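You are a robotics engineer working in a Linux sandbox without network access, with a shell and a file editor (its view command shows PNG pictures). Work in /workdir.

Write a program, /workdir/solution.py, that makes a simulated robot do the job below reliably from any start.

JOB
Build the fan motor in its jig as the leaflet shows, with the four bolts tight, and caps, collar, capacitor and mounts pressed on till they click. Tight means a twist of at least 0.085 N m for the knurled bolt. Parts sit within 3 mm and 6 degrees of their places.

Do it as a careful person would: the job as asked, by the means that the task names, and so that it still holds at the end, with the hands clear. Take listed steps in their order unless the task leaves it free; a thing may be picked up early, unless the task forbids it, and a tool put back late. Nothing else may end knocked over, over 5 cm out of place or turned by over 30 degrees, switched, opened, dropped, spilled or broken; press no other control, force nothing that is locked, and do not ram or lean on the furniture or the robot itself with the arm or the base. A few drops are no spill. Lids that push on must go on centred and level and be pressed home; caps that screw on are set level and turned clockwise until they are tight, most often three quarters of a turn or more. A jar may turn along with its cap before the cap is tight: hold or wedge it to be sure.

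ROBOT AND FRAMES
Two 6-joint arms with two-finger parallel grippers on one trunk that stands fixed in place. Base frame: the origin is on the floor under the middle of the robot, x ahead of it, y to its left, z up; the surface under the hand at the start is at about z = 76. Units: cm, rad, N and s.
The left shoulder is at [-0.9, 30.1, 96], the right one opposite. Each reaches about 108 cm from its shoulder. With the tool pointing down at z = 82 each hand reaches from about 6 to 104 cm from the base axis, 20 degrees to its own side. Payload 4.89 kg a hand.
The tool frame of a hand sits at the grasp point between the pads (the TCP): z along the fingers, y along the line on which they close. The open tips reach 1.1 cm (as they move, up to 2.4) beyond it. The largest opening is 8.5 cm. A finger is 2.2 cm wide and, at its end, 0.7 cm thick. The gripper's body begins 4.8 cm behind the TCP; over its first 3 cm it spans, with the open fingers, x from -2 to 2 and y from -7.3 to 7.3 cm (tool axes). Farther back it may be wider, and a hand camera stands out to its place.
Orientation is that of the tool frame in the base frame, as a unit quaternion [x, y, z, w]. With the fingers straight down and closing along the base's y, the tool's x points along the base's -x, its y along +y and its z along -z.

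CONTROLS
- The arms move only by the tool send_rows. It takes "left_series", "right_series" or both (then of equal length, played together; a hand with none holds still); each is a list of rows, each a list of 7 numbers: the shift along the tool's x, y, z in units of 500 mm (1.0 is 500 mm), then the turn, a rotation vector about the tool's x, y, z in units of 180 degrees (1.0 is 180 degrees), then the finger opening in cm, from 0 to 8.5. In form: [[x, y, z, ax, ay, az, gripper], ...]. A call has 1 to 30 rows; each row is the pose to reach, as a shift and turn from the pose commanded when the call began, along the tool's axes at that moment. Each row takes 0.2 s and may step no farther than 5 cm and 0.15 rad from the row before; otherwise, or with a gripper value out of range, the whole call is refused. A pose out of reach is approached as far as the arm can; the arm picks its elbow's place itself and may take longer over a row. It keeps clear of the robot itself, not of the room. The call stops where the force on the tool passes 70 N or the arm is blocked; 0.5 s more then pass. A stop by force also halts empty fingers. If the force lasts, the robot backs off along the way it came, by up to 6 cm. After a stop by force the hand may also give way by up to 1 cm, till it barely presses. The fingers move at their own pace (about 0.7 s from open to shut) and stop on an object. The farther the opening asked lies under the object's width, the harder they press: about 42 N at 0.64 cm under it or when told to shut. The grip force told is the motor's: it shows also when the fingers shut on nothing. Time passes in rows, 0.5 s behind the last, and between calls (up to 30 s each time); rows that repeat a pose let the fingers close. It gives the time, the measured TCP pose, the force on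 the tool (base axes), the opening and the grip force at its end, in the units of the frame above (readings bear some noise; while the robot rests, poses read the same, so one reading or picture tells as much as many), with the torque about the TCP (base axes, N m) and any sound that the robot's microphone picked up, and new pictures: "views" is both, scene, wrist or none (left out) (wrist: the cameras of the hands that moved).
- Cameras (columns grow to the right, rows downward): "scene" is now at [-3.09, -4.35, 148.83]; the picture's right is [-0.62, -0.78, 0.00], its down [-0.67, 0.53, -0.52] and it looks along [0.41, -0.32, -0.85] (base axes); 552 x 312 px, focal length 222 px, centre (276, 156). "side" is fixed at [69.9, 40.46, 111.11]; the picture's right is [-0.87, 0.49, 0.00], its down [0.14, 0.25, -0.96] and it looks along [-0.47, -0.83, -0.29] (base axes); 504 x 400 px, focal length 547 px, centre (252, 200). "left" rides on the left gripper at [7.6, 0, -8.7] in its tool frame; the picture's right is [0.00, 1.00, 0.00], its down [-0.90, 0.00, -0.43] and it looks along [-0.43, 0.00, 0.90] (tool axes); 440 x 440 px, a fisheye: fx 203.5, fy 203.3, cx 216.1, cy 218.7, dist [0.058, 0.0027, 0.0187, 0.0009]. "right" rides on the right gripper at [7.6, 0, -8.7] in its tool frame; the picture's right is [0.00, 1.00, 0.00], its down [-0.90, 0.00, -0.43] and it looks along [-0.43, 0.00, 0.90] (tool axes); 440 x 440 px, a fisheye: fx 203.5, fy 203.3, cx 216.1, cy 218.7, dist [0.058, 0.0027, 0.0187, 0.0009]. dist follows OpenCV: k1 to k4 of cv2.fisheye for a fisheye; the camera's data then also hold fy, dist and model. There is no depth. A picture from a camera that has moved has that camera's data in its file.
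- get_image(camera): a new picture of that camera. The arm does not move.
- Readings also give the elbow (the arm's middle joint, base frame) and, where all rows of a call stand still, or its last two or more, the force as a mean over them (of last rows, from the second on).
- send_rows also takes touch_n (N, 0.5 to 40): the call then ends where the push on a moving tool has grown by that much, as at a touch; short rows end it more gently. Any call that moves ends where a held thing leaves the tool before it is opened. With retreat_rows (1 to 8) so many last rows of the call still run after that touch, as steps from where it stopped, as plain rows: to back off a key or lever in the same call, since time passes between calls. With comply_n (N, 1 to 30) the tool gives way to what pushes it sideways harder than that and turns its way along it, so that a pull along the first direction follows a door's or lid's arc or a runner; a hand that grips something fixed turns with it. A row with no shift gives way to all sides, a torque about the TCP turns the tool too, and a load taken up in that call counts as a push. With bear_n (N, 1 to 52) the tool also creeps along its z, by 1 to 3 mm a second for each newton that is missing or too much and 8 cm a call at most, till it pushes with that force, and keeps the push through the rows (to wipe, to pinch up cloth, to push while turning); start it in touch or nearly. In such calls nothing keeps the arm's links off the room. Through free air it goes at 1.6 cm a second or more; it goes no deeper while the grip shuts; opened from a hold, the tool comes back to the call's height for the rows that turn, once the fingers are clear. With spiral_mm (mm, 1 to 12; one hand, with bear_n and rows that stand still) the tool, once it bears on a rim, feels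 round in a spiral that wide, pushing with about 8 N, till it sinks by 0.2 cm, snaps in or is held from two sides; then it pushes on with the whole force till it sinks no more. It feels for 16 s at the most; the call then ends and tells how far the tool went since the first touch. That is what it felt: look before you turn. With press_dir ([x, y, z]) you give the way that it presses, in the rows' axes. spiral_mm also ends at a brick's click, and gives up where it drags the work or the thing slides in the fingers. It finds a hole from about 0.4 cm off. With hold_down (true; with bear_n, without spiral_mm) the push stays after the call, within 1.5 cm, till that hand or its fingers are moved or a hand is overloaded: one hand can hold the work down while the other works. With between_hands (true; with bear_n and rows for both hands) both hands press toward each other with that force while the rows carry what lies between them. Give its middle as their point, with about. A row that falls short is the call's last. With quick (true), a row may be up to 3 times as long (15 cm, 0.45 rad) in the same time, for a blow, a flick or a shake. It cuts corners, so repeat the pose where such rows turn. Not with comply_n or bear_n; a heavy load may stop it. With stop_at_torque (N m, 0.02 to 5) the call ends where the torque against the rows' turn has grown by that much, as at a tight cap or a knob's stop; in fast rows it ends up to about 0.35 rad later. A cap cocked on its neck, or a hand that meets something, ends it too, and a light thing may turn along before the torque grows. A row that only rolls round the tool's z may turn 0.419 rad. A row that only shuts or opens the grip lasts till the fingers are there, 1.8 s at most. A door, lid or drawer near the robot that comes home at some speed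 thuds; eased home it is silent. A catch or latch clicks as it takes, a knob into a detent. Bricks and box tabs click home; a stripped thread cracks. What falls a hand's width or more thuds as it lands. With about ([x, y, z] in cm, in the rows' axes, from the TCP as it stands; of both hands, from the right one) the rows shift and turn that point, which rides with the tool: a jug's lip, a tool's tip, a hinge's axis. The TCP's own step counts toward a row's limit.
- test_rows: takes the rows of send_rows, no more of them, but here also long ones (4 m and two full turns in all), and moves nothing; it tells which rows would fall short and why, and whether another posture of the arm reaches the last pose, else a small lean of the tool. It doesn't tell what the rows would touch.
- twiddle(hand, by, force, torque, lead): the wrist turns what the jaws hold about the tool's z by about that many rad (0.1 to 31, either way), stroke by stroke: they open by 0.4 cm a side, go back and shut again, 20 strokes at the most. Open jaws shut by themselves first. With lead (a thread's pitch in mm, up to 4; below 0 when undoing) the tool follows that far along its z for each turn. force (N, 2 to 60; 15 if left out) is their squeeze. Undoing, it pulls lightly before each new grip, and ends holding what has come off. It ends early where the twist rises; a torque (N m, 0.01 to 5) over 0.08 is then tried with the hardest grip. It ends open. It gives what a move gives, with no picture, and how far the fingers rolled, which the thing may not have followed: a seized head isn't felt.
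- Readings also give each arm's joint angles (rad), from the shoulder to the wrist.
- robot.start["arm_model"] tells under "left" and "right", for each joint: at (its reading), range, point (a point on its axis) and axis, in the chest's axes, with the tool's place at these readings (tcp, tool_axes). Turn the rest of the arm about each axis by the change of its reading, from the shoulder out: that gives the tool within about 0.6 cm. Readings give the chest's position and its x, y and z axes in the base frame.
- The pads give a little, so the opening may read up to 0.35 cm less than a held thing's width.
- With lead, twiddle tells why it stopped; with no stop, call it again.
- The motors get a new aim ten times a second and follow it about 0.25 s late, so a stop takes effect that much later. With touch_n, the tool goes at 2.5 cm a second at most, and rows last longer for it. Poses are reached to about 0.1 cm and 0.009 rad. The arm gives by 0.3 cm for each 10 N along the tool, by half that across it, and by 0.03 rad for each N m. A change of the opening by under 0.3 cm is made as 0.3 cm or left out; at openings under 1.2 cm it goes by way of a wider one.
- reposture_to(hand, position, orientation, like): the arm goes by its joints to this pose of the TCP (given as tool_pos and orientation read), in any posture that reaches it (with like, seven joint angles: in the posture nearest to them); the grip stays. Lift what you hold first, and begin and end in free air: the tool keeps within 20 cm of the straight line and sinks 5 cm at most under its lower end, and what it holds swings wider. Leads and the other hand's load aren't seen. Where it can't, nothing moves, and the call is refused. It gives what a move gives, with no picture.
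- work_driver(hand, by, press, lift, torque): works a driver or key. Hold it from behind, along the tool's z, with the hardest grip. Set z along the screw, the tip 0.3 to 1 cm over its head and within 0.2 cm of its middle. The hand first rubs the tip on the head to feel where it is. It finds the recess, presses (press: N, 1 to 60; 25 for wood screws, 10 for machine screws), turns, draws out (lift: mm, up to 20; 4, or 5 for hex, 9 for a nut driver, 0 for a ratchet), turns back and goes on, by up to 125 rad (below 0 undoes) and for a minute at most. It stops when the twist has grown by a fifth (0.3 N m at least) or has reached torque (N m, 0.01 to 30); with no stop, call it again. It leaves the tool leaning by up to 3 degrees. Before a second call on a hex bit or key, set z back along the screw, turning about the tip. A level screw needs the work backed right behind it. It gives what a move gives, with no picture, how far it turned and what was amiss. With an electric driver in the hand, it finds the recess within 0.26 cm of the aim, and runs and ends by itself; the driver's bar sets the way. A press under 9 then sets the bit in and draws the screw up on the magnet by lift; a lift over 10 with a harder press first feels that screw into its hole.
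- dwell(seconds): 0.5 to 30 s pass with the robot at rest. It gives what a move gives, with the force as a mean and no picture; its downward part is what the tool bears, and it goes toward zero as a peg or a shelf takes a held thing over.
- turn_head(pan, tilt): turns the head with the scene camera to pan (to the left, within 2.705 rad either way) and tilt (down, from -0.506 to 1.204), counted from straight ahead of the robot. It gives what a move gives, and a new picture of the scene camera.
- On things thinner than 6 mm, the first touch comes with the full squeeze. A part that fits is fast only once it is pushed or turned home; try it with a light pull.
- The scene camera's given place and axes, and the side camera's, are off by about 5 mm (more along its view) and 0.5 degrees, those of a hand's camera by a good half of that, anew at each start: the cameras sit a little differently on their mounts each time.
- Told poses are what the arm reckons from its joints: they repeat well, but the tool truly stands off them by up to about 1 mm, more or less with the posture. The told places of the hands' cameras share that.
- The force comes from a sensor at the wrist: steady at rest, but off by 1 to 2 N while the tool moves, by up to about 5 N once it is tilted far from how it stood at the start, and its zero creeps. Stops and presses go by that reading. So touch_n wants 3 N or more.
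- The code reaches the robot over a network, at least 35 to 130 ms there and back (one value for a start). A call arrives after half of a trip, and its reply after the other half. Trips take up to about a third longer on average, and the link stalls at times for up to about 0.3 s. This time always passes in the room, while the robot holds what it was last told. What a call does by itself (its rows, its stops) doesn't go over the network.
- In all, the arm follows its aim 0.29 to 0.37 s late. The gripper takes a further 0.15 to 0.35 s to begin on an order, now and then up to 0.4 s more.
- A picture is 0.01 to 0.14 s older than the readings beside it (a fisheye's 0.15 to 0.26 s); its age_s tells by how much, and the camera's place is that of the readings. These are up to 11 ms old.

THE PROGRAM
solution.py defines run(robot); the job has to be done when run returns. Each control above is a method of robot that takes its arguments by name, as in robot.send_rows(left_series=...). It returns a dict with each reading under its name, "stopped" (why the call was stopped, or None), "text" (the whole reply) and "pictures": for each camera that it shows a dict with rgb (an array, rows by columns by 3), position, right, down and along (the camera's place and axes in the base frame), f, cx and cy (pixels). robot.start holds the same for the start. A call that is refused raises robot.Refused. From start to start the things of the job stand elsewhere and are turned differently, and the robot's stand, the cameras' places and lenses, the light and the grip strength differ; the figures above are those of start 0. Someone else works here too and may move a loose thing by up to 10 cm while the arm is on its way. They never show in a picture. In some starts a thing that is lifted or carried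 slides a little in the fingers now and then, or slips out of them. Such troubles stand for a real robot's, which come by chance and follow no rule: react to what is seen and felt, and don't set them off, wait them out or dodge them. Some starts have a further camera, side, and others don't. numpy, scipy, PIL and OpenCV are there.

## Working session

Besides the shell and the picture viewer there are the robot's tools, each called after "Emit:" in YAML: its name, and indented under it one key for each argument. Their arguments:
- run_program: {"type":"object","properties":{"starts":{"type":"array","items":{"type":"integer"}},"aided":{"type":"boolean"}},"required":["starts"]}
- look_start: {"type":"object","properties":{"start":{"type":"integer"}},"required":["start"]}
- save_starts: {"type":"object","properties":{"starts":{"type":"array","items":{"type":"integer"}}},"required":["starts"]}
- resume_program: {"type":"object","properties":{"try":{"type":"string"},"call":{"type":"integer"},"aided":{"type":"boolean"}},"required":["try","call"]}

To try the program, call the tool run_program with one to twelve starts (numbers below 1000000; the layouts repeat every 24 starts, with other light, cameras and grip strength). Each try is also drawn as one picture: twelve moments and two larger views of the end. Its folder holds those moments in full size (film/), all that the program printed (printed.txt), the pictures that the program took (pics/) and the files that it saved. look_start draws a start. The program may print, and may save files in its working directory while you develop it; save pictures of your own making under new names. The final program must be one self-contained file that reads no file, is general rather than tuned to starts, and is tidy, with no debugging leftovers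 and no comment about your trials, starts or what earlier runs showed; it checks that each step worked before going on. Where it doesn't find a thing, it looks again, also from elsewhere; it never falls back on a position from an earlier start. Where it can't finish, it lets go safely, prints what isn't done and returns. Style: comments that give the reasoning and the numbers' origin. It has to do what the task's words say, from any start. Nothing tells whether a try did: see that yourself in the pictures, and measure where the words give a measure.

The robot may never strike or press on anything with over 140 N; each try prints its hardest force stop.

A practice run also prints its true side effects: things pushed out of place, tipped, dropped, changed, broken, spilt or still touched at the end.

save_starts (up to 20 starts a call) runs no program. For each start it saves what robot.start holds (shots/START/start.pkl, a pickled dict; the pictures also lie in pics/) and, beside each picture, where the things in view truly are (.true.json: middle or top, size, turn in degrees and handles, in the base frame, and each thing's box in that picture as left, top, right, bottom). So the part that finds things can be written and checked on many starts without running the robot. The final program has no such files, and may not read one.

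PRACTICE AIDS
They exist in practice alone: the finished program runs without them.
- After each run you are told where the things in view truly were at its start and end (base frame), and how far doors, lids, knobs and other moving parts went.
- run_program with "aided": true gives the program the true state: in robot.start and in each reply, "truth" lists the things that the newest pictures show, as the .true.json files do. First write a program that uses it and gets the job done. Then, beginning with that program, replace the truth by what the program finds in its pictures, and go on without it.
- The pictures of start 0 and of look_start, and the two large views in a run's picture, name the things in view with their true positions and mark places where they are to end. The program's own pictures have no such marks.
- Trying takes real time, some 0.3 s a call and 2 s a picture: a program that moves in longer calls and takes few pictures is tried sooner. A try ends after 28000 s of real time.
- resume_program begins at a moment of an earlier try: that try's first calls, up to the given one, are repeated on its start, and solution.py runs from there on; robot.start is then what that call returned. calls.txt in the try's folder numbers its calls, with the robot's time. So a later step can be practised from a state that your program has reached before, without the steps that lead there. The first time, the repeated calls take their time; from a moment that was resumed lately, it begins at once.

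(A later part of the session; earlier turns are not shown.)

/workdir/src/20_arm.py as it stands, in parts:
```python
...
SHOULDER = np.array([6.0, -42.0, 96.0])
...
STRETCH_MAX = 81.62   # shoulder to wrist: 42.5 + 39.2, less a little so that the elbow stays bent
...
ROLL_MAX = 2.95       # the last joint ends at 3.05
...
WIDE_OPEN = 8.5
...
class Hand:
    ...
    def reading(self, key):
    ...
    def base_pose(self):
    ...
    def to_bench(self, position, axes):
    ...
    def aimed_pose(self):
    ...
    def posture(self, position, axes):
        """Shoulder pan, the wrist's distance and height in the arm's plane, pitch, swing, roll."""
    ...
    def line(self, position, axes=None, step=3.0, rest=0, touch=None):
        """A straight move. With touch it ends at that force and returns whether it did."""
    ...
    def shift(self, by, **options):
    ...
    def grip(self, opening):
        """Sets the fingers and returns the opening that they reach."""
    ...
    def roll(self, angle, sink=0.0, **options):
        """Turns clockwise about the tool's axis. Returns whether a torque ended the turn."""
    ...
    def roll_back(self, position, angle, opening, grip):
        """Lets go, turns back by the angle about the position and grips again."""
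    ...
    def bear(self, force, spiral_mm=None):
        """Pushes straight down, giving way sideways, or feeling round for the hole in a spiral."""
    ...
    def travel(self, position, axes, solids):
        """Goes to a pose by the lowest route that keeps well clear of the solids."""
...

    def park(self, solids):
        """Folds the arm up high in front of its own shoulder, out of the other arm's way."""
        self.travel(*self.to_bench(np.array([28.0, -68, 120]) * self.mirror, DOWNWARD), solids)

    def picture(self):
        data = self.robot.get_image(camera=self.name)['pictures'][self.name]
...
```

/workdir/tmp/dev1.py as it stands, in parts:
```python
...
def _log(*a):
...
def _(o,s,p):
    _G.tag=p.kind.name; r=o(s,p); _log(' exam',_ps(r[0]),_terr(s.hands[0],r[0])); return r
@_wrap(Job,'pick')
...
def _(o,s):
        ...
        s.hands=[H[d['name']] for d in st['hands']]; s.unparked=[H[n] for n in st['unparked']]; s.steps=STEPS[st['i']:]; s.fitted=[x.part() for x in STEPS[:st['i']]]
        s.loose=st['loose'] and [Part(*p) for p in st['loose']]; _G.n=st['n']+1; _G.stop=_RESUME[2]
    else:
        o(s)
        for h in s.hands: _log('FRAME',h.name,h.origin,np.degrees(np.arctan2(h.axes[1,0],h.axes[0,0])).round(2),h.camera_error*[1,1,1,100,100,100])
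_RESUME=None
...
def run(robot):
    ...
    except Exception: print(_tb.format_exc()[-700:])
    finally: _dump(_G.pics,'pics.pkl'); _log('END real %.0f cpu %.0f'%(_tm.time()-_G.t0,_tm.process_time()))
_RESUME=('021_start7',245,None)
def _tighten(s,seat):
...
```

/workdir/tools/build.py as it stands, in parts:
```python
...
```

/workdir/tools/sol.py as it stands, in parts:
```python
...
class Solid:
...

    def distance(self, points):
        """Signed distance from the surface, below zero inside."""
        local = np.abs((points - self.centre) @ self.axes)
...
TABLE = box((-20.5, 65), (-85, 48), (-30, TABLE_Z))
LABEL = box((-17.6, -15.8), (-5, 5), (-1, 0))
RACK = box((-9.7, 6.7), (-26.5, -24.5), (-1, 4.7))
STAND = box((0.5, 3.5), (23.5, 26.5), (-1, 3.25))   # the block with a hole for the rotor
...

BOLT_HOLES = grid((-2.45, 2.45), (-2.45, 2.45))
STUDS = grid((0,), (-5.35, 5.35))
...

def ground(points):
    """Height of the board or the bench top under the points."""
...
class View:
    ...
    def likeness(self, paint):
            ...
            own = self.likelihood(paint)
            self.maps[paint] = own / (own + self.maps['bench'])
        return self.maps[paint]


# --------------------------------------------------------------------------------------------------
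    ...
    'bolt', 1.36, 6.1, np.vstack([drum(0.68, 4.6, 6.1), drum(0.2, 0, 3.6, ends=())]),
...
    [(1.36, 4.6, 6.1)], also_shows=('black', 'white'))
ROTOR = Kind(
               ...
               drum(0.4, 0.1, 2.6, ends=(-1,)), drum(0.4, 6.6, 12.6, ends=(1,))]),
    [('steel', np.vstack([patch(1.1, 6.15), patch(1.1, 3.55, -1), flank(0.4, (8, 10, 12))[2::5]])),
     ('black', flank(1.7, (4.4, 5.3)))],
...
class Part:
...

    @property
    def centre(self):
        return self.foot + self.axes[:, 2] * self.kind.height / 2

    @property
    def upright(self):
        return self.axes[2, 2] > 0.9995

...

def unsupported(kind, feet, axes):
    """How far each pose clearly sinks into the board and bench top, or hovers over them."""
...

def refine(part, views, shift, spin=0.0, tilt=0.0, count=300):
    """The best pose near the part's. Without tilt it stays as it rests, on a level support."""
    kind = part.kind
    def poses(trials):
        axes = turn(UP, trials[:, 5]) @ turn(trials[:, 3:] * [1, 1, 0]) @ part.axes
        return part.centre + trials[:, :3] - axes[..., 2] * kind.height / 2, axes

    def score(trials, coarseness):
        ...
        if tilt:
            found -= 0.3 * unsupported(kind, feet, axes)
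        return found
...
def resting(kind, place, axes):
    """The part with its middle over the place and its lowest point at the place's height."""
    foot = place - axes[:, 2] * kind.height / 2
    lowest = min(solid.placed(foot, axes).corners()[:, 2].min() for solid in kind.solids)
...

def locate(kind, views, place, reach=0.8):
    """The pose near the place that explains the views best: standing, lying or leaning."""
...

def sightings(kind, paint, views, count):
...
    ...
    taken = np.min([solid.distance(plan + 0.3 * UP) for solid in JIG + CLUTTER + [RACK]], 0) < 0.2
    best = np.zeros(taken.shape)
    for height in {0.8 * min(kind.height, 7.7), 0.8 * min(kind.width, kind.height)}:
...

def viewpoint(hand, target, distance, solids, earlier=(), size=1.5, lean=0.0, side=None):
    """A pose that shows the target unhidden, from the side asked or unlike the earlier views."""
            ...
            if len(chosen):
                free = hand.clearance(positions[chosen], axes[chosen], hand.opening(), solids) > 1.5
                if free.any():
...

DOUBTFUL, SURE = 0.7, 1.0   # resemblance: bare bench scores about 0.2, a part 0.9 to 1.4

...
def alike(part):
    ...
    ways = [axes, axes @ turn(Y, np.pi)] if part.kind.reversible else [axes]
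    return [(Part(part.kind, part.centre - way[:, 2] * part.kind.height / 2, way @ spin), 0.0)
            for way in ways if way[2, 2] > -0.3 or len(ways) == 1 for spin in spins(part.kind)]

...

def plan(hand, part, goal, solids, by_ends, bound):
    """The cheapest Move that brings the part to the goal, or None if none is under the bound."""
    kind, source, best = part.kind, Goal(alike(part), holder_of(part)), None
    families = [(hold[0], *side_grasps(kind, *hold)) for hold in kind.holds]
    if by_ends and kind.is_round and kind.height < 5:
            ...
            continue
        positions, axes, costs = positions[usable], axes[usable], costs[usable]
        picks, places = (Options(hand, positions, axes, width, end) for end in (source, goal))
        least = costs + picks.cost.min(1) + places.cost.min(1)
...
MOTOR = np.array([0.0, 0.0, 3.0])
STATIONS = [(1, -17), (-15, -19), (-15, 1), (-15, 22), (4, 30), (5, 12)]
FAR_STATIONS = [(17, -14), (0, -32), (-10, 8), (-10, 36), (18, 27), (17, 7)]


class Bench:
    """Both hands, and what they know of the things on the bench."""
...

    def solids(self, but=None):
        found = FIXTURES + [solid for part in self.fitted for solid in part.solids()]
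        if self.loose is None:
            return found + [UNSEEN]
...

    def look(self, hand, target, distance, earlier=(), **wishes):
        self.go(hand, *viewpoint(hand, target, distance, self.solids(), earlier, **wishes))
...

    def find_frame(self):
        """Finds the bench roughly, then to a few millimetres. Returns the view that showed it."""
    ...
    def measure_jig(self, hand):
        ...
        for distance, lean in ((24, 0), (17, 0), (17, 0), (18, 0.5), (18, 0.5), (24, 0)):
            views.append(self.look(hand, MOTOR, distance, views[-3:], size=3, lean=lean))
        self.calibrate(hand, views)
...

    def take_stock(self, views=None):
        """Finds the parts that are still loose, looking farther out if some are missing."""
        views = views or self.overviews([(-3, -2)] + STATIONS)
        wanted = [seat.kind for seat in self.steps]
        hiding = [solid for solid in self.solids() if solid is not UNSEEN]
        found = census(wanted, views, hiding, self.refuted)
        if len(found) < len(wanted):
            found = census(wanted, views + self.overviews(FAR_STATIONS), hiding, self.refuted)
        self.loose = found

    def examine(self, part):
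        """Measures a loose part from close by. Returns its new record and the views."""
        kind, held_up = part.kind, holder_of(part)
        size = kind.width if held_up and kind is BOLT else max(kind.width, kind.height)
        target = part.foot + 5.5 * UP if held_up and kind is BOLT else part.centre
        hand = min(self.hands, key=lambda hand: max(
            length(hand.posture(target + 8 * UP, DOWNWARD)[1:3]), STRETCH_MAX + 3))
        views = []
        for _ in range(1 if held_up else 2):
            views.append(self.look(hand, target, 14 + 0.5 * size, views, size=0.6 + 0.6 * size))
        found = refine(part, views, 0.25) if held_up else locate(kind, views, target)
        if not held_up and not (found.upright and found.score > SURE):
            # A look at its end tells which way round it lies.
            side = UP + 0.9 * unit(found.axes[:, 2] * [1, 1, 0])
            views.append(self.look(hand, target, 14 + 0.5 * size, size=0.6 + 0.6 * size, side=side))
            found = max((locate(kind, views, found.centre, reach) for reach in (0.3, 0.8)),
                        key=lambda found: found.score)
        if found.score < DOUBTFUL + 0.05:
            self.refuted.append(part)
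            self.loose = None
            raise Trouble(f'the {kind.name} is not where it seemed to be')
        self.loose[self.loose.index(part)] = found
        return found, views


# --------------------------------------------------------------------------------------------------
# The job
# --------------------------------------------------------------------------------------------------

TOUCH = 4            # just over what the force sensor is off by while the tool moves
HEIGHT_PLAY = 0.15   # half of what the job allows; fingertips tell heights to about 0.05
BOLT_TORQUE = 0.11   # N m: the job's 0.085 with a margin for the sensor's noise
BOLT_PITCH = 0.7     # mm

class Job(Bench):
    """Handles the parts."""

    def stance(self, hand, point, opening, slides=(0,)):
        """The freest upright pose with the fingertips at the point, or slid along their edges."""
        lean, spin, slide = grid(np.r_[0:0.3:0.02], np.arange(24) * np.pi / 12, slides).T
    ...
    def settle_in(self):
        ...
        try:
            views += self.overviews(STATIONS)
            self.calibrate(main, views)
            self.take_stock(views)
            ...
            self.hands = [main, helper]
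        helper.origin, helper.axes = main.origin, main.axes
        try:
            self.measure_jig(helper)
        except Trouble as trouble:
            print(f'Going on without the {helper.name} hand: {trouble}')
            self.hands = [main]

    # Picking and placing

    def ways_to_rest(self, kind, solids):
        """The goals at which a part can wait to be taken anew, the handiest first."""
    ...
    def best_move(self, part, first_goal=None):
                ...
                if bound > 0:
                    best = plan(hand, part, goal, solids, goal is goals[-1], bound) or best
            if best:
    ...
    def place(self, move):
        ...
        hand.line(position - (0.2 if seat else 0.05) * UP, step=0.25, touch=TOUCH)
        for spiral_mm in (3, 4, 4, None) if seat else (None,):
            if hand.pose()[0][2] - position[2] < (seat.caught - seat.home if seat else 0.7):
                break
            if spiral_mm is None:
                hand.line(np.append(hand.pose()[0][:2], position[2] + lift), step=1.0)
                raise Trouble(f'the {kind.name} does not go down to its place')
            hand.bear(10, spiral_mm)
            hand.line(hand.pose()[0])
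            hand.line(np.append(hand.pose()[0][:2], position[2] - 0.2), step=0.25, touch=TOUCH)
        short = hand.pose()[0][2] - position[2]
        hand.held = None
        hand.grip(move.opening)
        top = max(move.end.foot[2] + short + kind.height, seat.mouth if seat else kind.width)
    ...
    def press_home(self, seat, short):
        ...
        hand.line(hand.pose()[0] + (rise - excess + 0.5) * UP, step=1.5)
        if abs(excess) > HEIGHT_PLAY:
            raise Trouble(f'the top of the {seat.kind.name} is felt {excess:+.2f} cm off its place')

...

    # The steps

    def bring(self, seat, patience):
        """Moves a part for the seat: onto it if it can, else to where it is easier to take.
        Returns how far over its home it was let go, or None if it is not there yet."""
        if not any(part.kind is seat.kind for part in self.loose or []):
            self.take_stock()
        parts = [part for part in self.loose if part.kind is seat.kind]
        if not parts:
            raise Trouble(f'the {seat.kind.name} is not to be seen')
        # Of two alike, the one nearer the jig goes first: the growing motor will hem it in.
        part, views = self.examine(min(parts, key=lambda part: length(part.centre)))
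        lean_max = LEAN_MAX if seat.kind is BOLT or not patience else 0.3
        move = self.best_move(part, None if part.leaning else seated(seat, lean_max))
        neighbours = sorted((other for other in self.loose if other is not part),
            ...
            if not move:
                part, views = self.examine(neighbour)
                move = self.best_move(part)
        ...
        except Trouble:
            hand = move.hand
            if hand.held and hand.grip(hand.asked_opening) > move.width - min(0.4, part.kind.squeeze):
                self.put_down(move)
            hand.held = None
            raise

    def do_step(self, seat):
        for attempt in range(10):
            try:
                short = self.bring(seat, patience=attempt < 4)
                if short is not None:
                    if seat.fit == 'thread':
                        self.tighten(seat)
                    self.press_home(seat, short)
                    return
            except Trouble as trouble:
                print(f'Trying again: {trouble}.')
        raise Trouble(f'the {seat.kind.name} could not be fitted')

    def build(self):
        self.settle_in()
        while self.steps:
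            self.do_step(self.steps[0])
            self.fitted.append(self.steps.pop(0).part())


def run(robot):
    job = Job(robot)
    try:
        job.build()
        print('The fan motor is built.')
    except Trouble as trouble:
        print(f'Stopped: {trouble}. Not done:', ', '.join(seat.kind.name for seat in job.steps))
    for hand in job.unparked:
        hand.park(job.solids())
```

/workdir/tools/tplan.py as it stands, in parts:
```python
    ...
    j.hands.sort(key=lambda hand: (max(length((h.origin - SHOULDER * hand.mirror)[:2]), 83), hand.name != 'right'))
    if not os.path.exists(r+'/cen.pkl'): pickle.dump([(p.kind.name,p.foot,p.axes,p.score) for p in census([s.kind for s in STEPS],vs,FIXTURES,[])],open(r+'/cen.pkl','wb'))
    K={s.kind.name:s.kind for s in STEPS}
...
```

View /workdir/tmp/m.png

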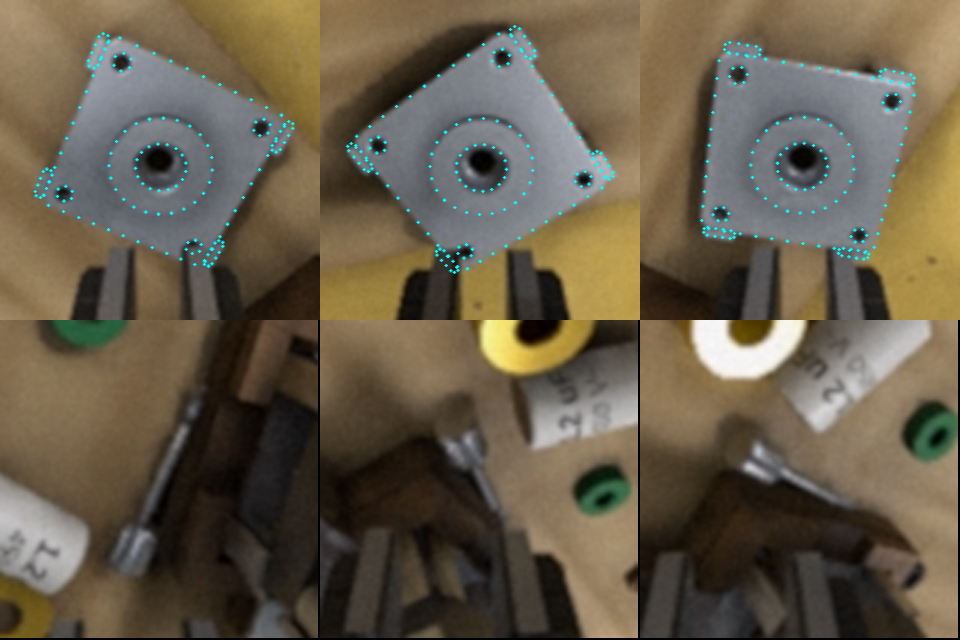

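```bash
cd /workdir && cat > tools/ed.py <<'E'
class F:
    def __init__(s,n):
        import glob; s.p=glob.glob('/workdir/src/%s*'%n)[0] if n[0].isdigit() else '/workdir/'+n; s.s=open(s.p).read()
    def r(s,a,b):
        assert s.s.count(a)==1,(s.p,s.s.count(a),a); s.s=s.s.replace(a,b); open(s.p,'w').write(s.s); return s
    def between(s,a,b,new):
        i=s.s.index(a); j=s.s.index(b,i) if b else len(s.s); s.s=s.s[:i]+new+s.s[j:]; open(s.p,'w').write(s.s); return s
E
./py - <<'E'
from ed import F
f=F('10')
f.between("JIG = [","BOLT_HOLES =",'''JIG = ([box((-4.4, 4.4), (-4.4, 4.4), (-1, 2.0)), box((-1.2, 1.2), (-6.6, 6.6), (-1, 2.0)),
        box((4, 7.4), (-1.3, 1.3), (-1, 2.0))]   # with the rear bracket's plate, ears and arm
       + [box((3.4, 4.4), (side * 1.2, side * 4.4), (-1, 2.5)).placed(0, turn(UP, angle))
          for side in (-1, 1) for angle in np.arange(4) * np.pi / 2])

''')
f.between("def ground(",None,'''def ground(points, solids):
    """Height of the highest of the upright solids at each point's x and y."""
    heights = np.full(points.shape[:-1], TABLE_Z)
    for solid in solids:
        inside = solid.distance(points * [1, 1, 0] + solid.centre * UP) < 0
        heights[inside] = np.maximum(heights[inside], solid.centre[2] + solid.half[2])
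    return heights
''')
f.r("LABEL = box((-17.6, -15.8), (-5, 5), (-1, 0))\n","")
f=F('30')
f.r("""            self.maps[paint] = own / (own + self.maps['bench'])
""","""            self.maps[paint] = own / (own + self.maps['bench'])
            if paint in ('brass', 'bronze', 'steel'):   # metal may mirror a lamp, and glare white
                self.maps[paint][self.rgb[..., 1] > 245 + BLACK_LEVEL] = 0.8
""")
f=F('45')
f.r("[('steel', patch(0.35, 6.1))], [post(0, 0, 0.68, 4.6, 6.1), post(0, 0, 0.2, 0, 4.6)],\n    [(1.36, 4.6, 6.1)], also_shows=('black', 'white'))",
"[('steel', np.vstack([patch(0.35, 6.1), flank(0.68, (5, 5.4, 5.8))[6:9], flank(0.2, (1, 2, 3))[6:9]]))],\n    [post(0, 0, 0.68, 4.6, 6.1), post(0, 0, 0.2, 0, 4.6)], [(1.36, 4.6, 6.1)], also_shows=('white',))")
f.r("flank(0.4, (8, 10, 12))[2::5]","flank(0.4, (8, 10, 12))[6:9]")
f.between("def unsupported(","def refine(",'''def unsupported(kind, feet, axes, solids):
    """How far each pose clearly sinks into the solids, or hovers over them."""
    corners = np.vstack([solid.corners() for solid in kind.solids])
    gap = gaps(feet[:, None] + corners @ axes.transpose(0, 2, 1), 0.0, solids, 1.0)
    return np.clip(np.abs(gap) - 0.05 - 0.03 * kind.width, 0, 0.5)


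''')
f.r("def refine(part, views, shift, spin=0.0, tilt=0.0, count=300):\n    \"\"\"The best pose near the part's. Without tilt it stays as it rests, on a level support.\"\"\"","def refine(part, views, shift, spin=0.0, tilt=0.0, solids=None, count=300):\n    \"\"\"The best pose near the part's. It stays level, or tilts while it touches the solids.\"\"\"")
f.r("0.3 * unsupported(kind, feet, axes)","0.3 * unsupported(kind, feet, axes, solids)")
f.between("def locate(","def sightings(",'''def locate(kind, views, place, solids, reach=0.8):
    """The pose near the place that explains the views best: standing, lying or leaning."""
    def best_of(parts):
        return max(parts, key=lambda part: part.score)

    size = max(kind.width, kind.height)
    around = grid((-1, 0, 1), (-1, 0, 1), (0,))
    found = []
    for at in grid(place[:1], place[1:2], np.unique(ground(place + (reach + 0.3) * around, solids))):
        if not kind.is_round:   # a square's outline fits nearly as well after a quarter turn
            part = refine(resting(kind, at, np.eye(3)), views, reach, np.pi / 2, count=900)
            found += [part, refine(part.turned(np.pi / 2), views, 0.1, 0.05, count=20)]
            continue
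        part = refine(resting(kind, at, lying_axes(kind)), views, reach + 0.1 * kind.height, np.pi,
                      count=int(300 + 200 * kind.height))
        found.append(part)
        if not kind.reversible:   # and a lying part's after a half turn
            found.append(refine(part.turned(np.pi), views, 0.4, 0.1, count=100))
        if kind is not BOLT:
            found.append(refine(resting(kind, at, np.eye(3)), views, reach, count=150))
    for part in found:   # of two poses that fit alike, the plainer one is likelier
        part.score -= (0.02 * (not part.upright)
                       + 0.5 * unsupported(kind, part.foot[None], part.axes[None], solids)[0])
    best = best_of(found)
    spread = best.centre + (0.6 * size + 0.3) * np.vstack([unit(around), around / 2])
    if np.ptp(ground(spread, solids)) > 0:   # there is something to lean on
        tries = [refine(best, views, 0.3, 0.1, 0.3, solids)]
        if kind.is_round and kind.height < 2 * kind.width:
            upright = Part(kind, best.centre + (0.2 - kind.height / 2) * UP, np.eye(3))
            tries.append(refine(upright, views, reach, 0, 1.0, solids, count=2000))
        leaning = best_of(tries)
        # The more freedom a fit has, the better it has to be, above all for a slight tilt.
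        off = length(np.cross(leaning.axes[:, 2], best.axes[:, 2])) * size
        leaning.score -= 0.04 + 0.07 * max(1 - off, 0)
        if leaning.score > best.score and off > 0.3:
            best = leaning
    return best


''')
f.r("""    def distance(self, points):
        return np.min([solid""","""    def turned(self, angle):
        \"\"\"The part after a turn about the upright through its heaviest piece.\"\"\"
        spin = turn(UP, angle)
        return Part(self.kind, self.body + spin @ (self.foot - self.body), spin @ self.axes)

    def distance(self, points):
        return np.min([solid""")
f.r("""    @property
    def upright(self):""","""    @property
    def body(self):
        \"\"\"The middle of its heaviest piece.\"\"\"
        return self.foot + self.axes @ self.kind.solids[0].centre

    @property
    def upright(self):""")
f.r("return part.centre + trials[:, :3] - axes[..., 2] * kind.height / 2, axes","return part.body + trials[:, :3] - axes @ kind.solids[0].centre, axes")
f.r("""    \"\"\"The part with its middle over the place and its lowest point at the place's height.\"\"\"
    foot = place - axes[:, 2] * kind.height / 2""","""    \"\"\"The part with its body over the place and its lowest point at the place's height.\"\"\"
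    foot = place - axes @ kind.solids[0].centre""")
f.between("def sightings(","    best = np.zeros(taken",'''def sightings(kind, paint, views, solids, shunned, count):
    """The places where a blot of the paint and of the kind's size stands out, the best first."""
    step = 0.25
    xs, ys = np.arange(-21, 32, step), np.arange(-40, 48, step)
    plan = grid(xs, ys, (0,)).reshape(len(xs), len(ys), 3)
    taken = ground(plan, shunned) > TABLE_Z
    plan[..., 2] = ground(plan, solids)
''')
f=F('55')
f.between("DOUBTFUL, SURE",None,'''DOUBTFUL = 0.7   # resemblance: the bare bench scores about 0.2, a part 0.9 to 1.4


def is_sure(part):
    """Bare steel mirrors what is round it, so it scores less than a painted part."""
    if holder_of(part):
        return part.score > DOUBTFUL + 0.05
    return part.score > (0.88 if part.kind.patches[0][0] == 'steel' else 1.0)


def census(kinds, views, solids, shunned, known, refuted):
    """Finds a part for each entry of kinds, clear of the known ones, as far as the views show."""
    found = []

    def is_new(place):
        return all(part.distance(place + np.outer((0, 1.4), UP)).min() > 0.3
                   for part in known + found)

    def candidates(kind):
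        for part in (seat.part() for seat in HOLDERS if seat.kind is kind):
            yield refine(part, clear_views(views, part.body + UP, solids), 0.15, count=30)
        for paint in (kind.patches[0][0], *kind.also_shows):
            for place in sightings(kind, paint, views, solids, shunned, kinds.count(kind) + 6):
                if is_new(place + 0.7 * UP):
                    yield locate(kind, clear_views(views, place + 0.7 * UP, solids), place, solids)

    def missing(kind):
        return kinds.count(kind) > sum(part.kind is kind for part in found)

    # Large parts go first, as a small outline may fit somewhere on them.
    for kind in sorted(set(kinds), key=lambda kind: (-kind.width * kind.height ** 0.3, kind.name)):
        doubtful = []
        for part in candidates(kind):
            if any(other.kind is kind and length(other.body - part.body) < 1 for other in refuted):
                part.score -= 0.25
            if is_sure(part) and is_new(part.body):
                found.append(part)
            elif part.score > DOUBTFUL:
                doubtful.append(part)
            if not missing(kind):
                break
        for part in sorted(doubtful, key=lambda part: -part.score):
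            if missing(kind) and is_new(part.body):
                found.append(part)
    return found
''')
f=F('60')
f.r("by_ends, bound):","by_ends, bound, whim):").r("or None if none is under the bound.\"\"\"","or None if none is under the bound.\n\n    Random costs up to whim make it try another way after a failure.\"\"\"")
f.r("kind, source, best = part.kind, Goal(alike(part), holder_of(part)), None","kind, best = part.kind, None\n    source = Goal([(pose, whim * RANDOM.random()) for pose in alike(part)], holder_of(part))")
f.r("""    return [(Part(part.kind, part.centre - way[:, 2] * part.kind.height / 2, way @ spin), 0.0)
""","""    return [Part(part.kind, part.centre - way[:, 2] * part.kind.height / 2, way @ spin)
""")
f.r("positions, axes, costs = positions[usable], axes[usable], costs[usable]\n","positions, axes = positions[usable], axes[usable]\n        costs = costs[usable] + whim * RANDOM.random(len(axes))\n")
f=F('70')
f.between("STATIONS = [(1","class Bench",'''STATIONS = [(1, -17), (-15, -19), (-15, 1), (-15, 22), (4, 30), (5, 12)]
FAR_STATIONS = [(17, -14), (0, -32), (-10, 36), (18, 27), (17, 7)]


''')
f.r("""    def solids(self, but=None):
        found = FIXTURES + [solid for part in self.fitted for solid in part.solids()]
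""","""    def structure(self):
        return FIXTURES + [solid for part in self.fitted for solid in part.solids()]

    def solids(self, but=None):
        found = self.structure()
""")
f.between("    def look(self","    def find_frame",'''    def look(self, hand, target, distance, earlier=(), size=3.0, **wishes):
        opening = WIDE_OPEN if size > 2.9 else hand.asked_opening
        pose = viewpoint(hand, target, distance, self.solids(), opening, earlier, size, **wishes)
        self.go(hand, *pose, opening)
        return hand.picture()

''')
f.r("views[-3:], size=3, lean=lean","views[-3:], lean=lean")
f.between("    def take_stock(",None,'''    def take_stock(self, views=None):
        """Finds the loose parts. For missing ones it looks farther out, and round the motor."""
        views = views or self.overviews([(-3, -2)] + STATIONS)
        found, shunned = [], CLUTTER + JIG
        for search in range(5):
            wanted = [seat.kind for seat in self.steps]
            for part in found:
                wanted.remove(part.kind)
            if not wanted:
                break
            if search == 1:
                views += self.overviews(FAR_STATIONS)
                for side in heading(np.arange(4) * np.pi / 2):
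                    views.append(self.look(self.hands[0], MOTOR, 20, side=UP + 0.5 * side))
            if search == 3:   # last, since much in the motor looks like a part
                shunned = CLUTTER
            self.loose = found + census(wanted, views, self.structure(), shunned,
                                        found + self.fitted, self.refuted)
            for part in self.loose[len(found):]:
                if not is_sure(part):
                    self.examine(part)
            found = self.loose

    def examine(self, part):
        """Measures a loose part from close by. Returns its new record, or None, and the views."""
        kind, holder = part.kind, holder_of(part)
        size = kind.width if holder and kind is BOLT else max(kind.width, kind.height)
        hand = min(self.hands, key=lambda hand: max(
            length(hand.posture(part.body + 8 * UP, DOWNWARD)[1:3]), STRETCH_MAX + 3))
        target = part.body if kind is BOLT else part.centre
        views = []
        for _ in range(1 if holder else 2):
            views.append(self.look(hand, target, 14 + 0.5 * size, views, 0.6 + 0.6 * size))
        if holder:
            found = refine(part, views, 0.25)
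        else:
            found = locate(kind, views, part.body, self.structure())
        if not holder and not (found.upright and is_sure(found)) and found.score > DOUBTFUL - 0.15:
            # A look at its end tells which way round it lies.
            side = UP + 0.9 * unit(found.axes[:, 2] * [1, 1, 0] + 0.1 * RANDOM.standard_normal(3))
            views.append(self.look(hand, target, 14 + 0.5 * size, (), 0.6 + 0.6 * size, side=side))
            found = max((locate(kind, views, found.body, self.structure(), reach)
                         for reach in (0.3, 0.8)), key=lambda found: found.score)
        self.loose.remove(part)
        if found.score < DOUBTFUL + 0.1 * (not holder):
            self.refuted.append(part)
            return None, views
        self.loose.append(found)
        return found, views
''')
F('50').r("solids, earlier=(), size=1.5, lean=0.0, side=None):","solids, opening, earlier, size, lean=0.0, side=None):").r("axes[chosen], hand.opening(), solids)","axes[chosen], opening, solids)")
f=F('20')
f.between("    def park(","    def picture(",'''    def park(self, solids):
        """Folds the arm up high beside its own shoulder, out of the other arm's way."""
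        self.travel(*self.to_bench(np.array([28.0, -68, 120]) * self.mirror, DOWNWARD), solids)

''')
f=F('80')
f.between("BOLT_TORQUE =","class Job",'''BOLT_TORQUE = 0.085  # N m
TORQUE_NOISE = 0.012


''')
f.between("        finally:\n            self.hands = [main, helper]","    # Picking",'''        helper.origin, helper.axes = main.origin, main.axes
        # Close to one shoulder, all is within that arm's reach and the other would meet it.
        if length((main.origin - SHOULDER * main.mirror)[:2]) > 60:
            try:
                self.measure_jig(helper)
                self.hands.append(helper)
            except Trouble as trouble:
                print(f'Going on without the {helper.name} hand: {trouble}.')

''')
i=f.s.index("        try:\n            views += self.overviews"); j=f.s.index("        helper.origin, helper.axes")
f.r(f.s[i:j],''.join(l[4:]+'\n' for l in f.s[i:j].split('\n')[1:-1]))
f.r("goal is goals[-1], bound) or best","goal is goals[-1], bound,\n                                0.4 * self.failures) or best")
f.r('''    """Handles the parts."""
''','''    """Handles the parts."""

    failures = 0   # in the step at hand
''')
f.between("        for spiral_mm in (3, 4","        hand.held = None\n        hand.grip(move",'''        for spiral_mm in (3, 4, 4, None) if seat else (None,):
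            off = hand.pose()[0] - position
            short, astray = off[2], length(off[:2]) > 0.6
            if short < (seat.caught - seat.home if seat else 0.7) and not astray:
                break
            if spiral_mm is None or astray or short > lift - 0.4:
                hand.line(hand.pose()[0] + max(lift - short, 1) * UP, step=1.0)
                raise Trouble(f'the {kind.name} does not go down to its place')
            hand.bear(10, spiral_mm)
            hand.line(hand.pose()[0])
            hand.line(np.append(hand.pose()[0][:2], position[2] - 0.2), step=0.25, touch=TOUCH)
''')
f.r("""        \"\"\"Checks the part's height with the fingertips, and pushes it home as hard as it needs.\"\"\"""","""        \"\"\"Pushes the part home with the fingertips. Returns how far its top is felt too high.\"\"\"""")
f.between("        if abs(excess) > HEIGHT_PLAY:\n            raise","    # The steps",'''        return excess

    def tighten(self, seat):
        """Screws a bolt in by its knurled head. Returns the twist that it has taken."""
        hand, opening = self.hands[0], BOLT.width + 0.8
        # The pads take the head's upper part, so that the fingers' links pass over the shaft.
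        position, axes = self.stance(hand, np.array([*seat.at, 9.2]), opening)
        self.go(hand, position + 2 * UP, axes, opening)
        blocked, twist = hand.line(position, step=0.4, rest=2, touch=TOUCH), 0.0

        def roll_left():
            return ROLL_MAX + hand.posture(*hand.aimed_pose())[5]

        for _ in range(0 if blocked else 12):   # the thread takes about six turns
            # A light grip runs the bolt down; the hand sinks with it, 0.7 mm a turn.
            hand.roll_back(position, 2 * ROLL_MAX - roll_left(), opening, BOLT.width - 0.6)
            if not hand.roll(2 * ROLL_MAX, sink=0.04, stop_at_torque=0.055):
                continue
            # The hardest grip tightens it in short steps. The pads slip on the knurl before the
            # thread comes to harm, so the twist that counts is that of the highest readings.
            hand.roll_back(position, max(3 - roll_left(), 0), opening, 0.0)
            readings = [0.0]
            while len(readings) < 18 and twist < BOLT_TORQUE + 3 * TORQUE_NOISE:
                hand.roll(0.15)
                readings.append(hand.reading('ft_torque')[2])
                twist = np.mean(sorted(readings)[-2:])
                if len(readings) > 3 and twist < 0.04:
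                    break
            if twist > BOLT_TORQUE + TORQUE_NOISE:
                break
        hand.grip(opening)
        hand.shift(2.5 * UP)
        return twist

''')
f.between("        if not any(part.kind is seat.kind for part in self.loose or [])","        lean_max =",'''        if not any(part.kind is seat.kind for part in self.loose or []):
            self.take_stock()
        parts = [part for part in self.loose if part.kind is seat.kind]
        if not parts:
            self.failures += 2
            raise Trouble(f'the {seat.kind.name} is not to be seen')
        # Of two alike, the one nearer the jig goes first: the growing motor will hem it in.
        part, views = self.confirm(min(parts, key=lambda part: length(part.centre)))
''')
f.r("part, views = self.examine(neighbour)","part, views = self.confirm(neighbour)")
f.r("    def bring(self, seat, patience):",'''    def confirm(self, part):
        found, views = self.examine(part)
        if not found:
            self.loose = None
            raise Trouble(f'the {part.kind.name} is no longer where it was seen')
        return found, views

    def bring(self, seat, patience):''')
f.between("            hand = move.hand\n            if hand.held and","    def build(",'''            hand = move.hand
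            if hand.held and hand.grip(hand.asked_opening) > move.width - min(0.4, 0.8 * part.kind.squeeze):
                self.put_down(move)
            elif hand.held:   # it has dropped, and may lie anywhere
                hand.held = self.loose = None
            raise

    def finish(self, seat, short):
        """Makes a part fast on its seat. Returns whether there is one."""
        for _ in range(3):
            tight = seat.fit != 'thread' or self.tighten(seat) > BOLT_TORQUE + TORQUE_NOISE
            excess = self.press_home(seat, short)
            if excess < -HEIGHT_PLAY or (tight and excess < HEIGHT_PLAY):
                return excess > -HEIGHT_PLAY
            short = excess
        raise Trouble(f'the {seat.kind.name} stays loose or too high ({excess:.2f} cm)')

    def do_step(self, seat):
        self.failures = 0
        for attempt in range(14):
            try:
                short = self.bring(seat, patience=attempt < 4)
            except Trouble as trouble:
                self.failures += 1
                if self.failures > 6 or any(hand.held for hand in self.hands):
                    raise
                print(f'Trying again: {trouble}.')
                continue
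            if short is not None:
                if self.finish(seat, short):
                    return
                print(f'Trying again: the {seat.kind.name} is not felt in its place.')
                self.loose = None
        raise Trouble(f'the {seat.kind.name} could not be brought to its place')

''')
f=F('tools/dev.py')
f.r("_log(' exam',_ps(r[0]),_terr(s.hands[0],r[0]))","_log(' exam',*((_ps(r[0]),_terr(s.hands[0],r[0])) if r[0] else ('REFUTED',_ps(p))))")
f.r("_G.n=st['n']+1; _G.stop=_RESUME[2]","_G.n=st['n']+1; _G.stop=_RESUME[2]\n        if len(_RESUME)>3:\n            _G.n=_RESUME[3]+1; s.loose=None; s.unparked=list(s.hands)\n            for h in s.hands: h.aim=h.base_pose(); h.asked_opening=h.opening(); h.held=None")
E
cat tools/dev.py > tmp/dev1.py && cat >> tmp/dev1.py <<'E'
_RESUME=('024_start7',393,None,404)
def print(*a):
    _log('PRINT',*a); _bi.print(_G.n,*a)
    if _G.job.failures>2: exit()
E
python3 tools/build.py tmp/dev1.py; sed -i 's/census(\[s.kind for s in STEPS\],vs,FIXTURES,\[\])/census([s.kind for s in STEPS],vs,FIXTURES,CLUTTER+JIG,[],[])/' tools/tsurvey.py tools/tplan.py; ./py tools/tsurvey.py | tr '|' '\n' | grep -E "runs|rotor|front|bolt|^ [0-9]+ $|T[1-9]" | tr '\n' '|'
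cat > tmp/t7.py <<'E'
from rl import *
P=pics('021_start7'); S=FIXTURES+[x for s in STEPS[:12] for x in s.part().solids()]
L=[p for p in P if 350<p['n']<=356]; vs=[view(p) for p in L]; c=[t for t in true(L[0],'bolt') if t[1]>80][0][0]
print(c,ps(locate(BOLT,vs,np.array([-5,-3,0.]),S)))
vs=[view(p) for p in P if 336<p['n']<=350]
for p in census([BOLT,BOLT,CAPACITOR,MOUNT,MOUNT],vs,S,CLUTTER+JIG,[],[]): print(ps(p))
E
./py tmp/t7.py
```

```text
/workdir/runs/020_start0 | 19 | 21 | front 1.02(7,-12 T0)*0.05/T0 | rotor 0.99(5,15 T0)*0.05/T0 | capac 1.23(-10,-3 T90) | bolt 0.82(-8,-25 T0)*0.12/T0 | bolt 0.76(5,-25 T0)*0.15/T0 | bolt 0.75(-16,-1 T84) | bolt 0.73(-16,0 T84) | sleev 1.05(-19,14 T90)*0.11/T0 |/workdir/runs/020_start1 | 19 | 50 | front 1.01(10,-19 T10)*0.20/T10 | rotor 0.82(9,27 T0)*0.06/T0 | capac 1.25(-11,27 T90) | brass 1.27(-19,-13 T49)*0.10/T46 | bolt 1.00(-8,-25 T0)*0.15/T0 | bolt 0.86(-4,-25 T0)*0.23/T0 | bolt 0.90(1,-25 T0)*0.08/T0 | bolt 0.90(5,-26 T0)*0.07/T0 |/workdir/runs/020_start6 | 19 | 46 | front 1.00(6,-12 T0)*0.06/T0 | rotor 0.87(5,25 T0)*0.11/T0 | capac 1.21(-7,1 T90) | black 1.24(-15,29 T42)*0.13/T42 | bolt 0.77(-8,-25 T0)*0.14/T0 | bolt 0.74(-16,-1 T84) | bolt 0.73(-16,-2 T84) | bolt 0.72(-20,18 T60) | colla 1.23(-20,-3 T90)*0.07/T90 | nylon 0.80(-4,-26 T48) |/workdir/runs/020_start21 | 18 | 69 | front 0.94(4,-17 T0)*0.06/T0 | rotor 0.84(21,21 T97)*1.59/T92 | capac 1.02(-16,2 T90)*0.03/T90 | black 1.18(-18,29 T34)*0.15/T30 | bolt 0.77(-19,16 T68) | bolt 0.74(-12,-1 T84) | bolt 0.72(1,-25 T0)*0.13/T0 | bolt 0.72(22,38 T84) |[-4.725 -1.559  0.7  ] bolt [-4.84 -1.19  1.22] T87 s1.04
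capacitor [-9.22 -3.47  1.2 ] T90 s1.18
bolt [-4.77 -1.61  1.34] T106 s1.04
rubber mount [-2.02  7.1   0.6 ] T0 s1.22
rubber mount [-20.12  -6.19  -0.4 ] T90 s1.16
```

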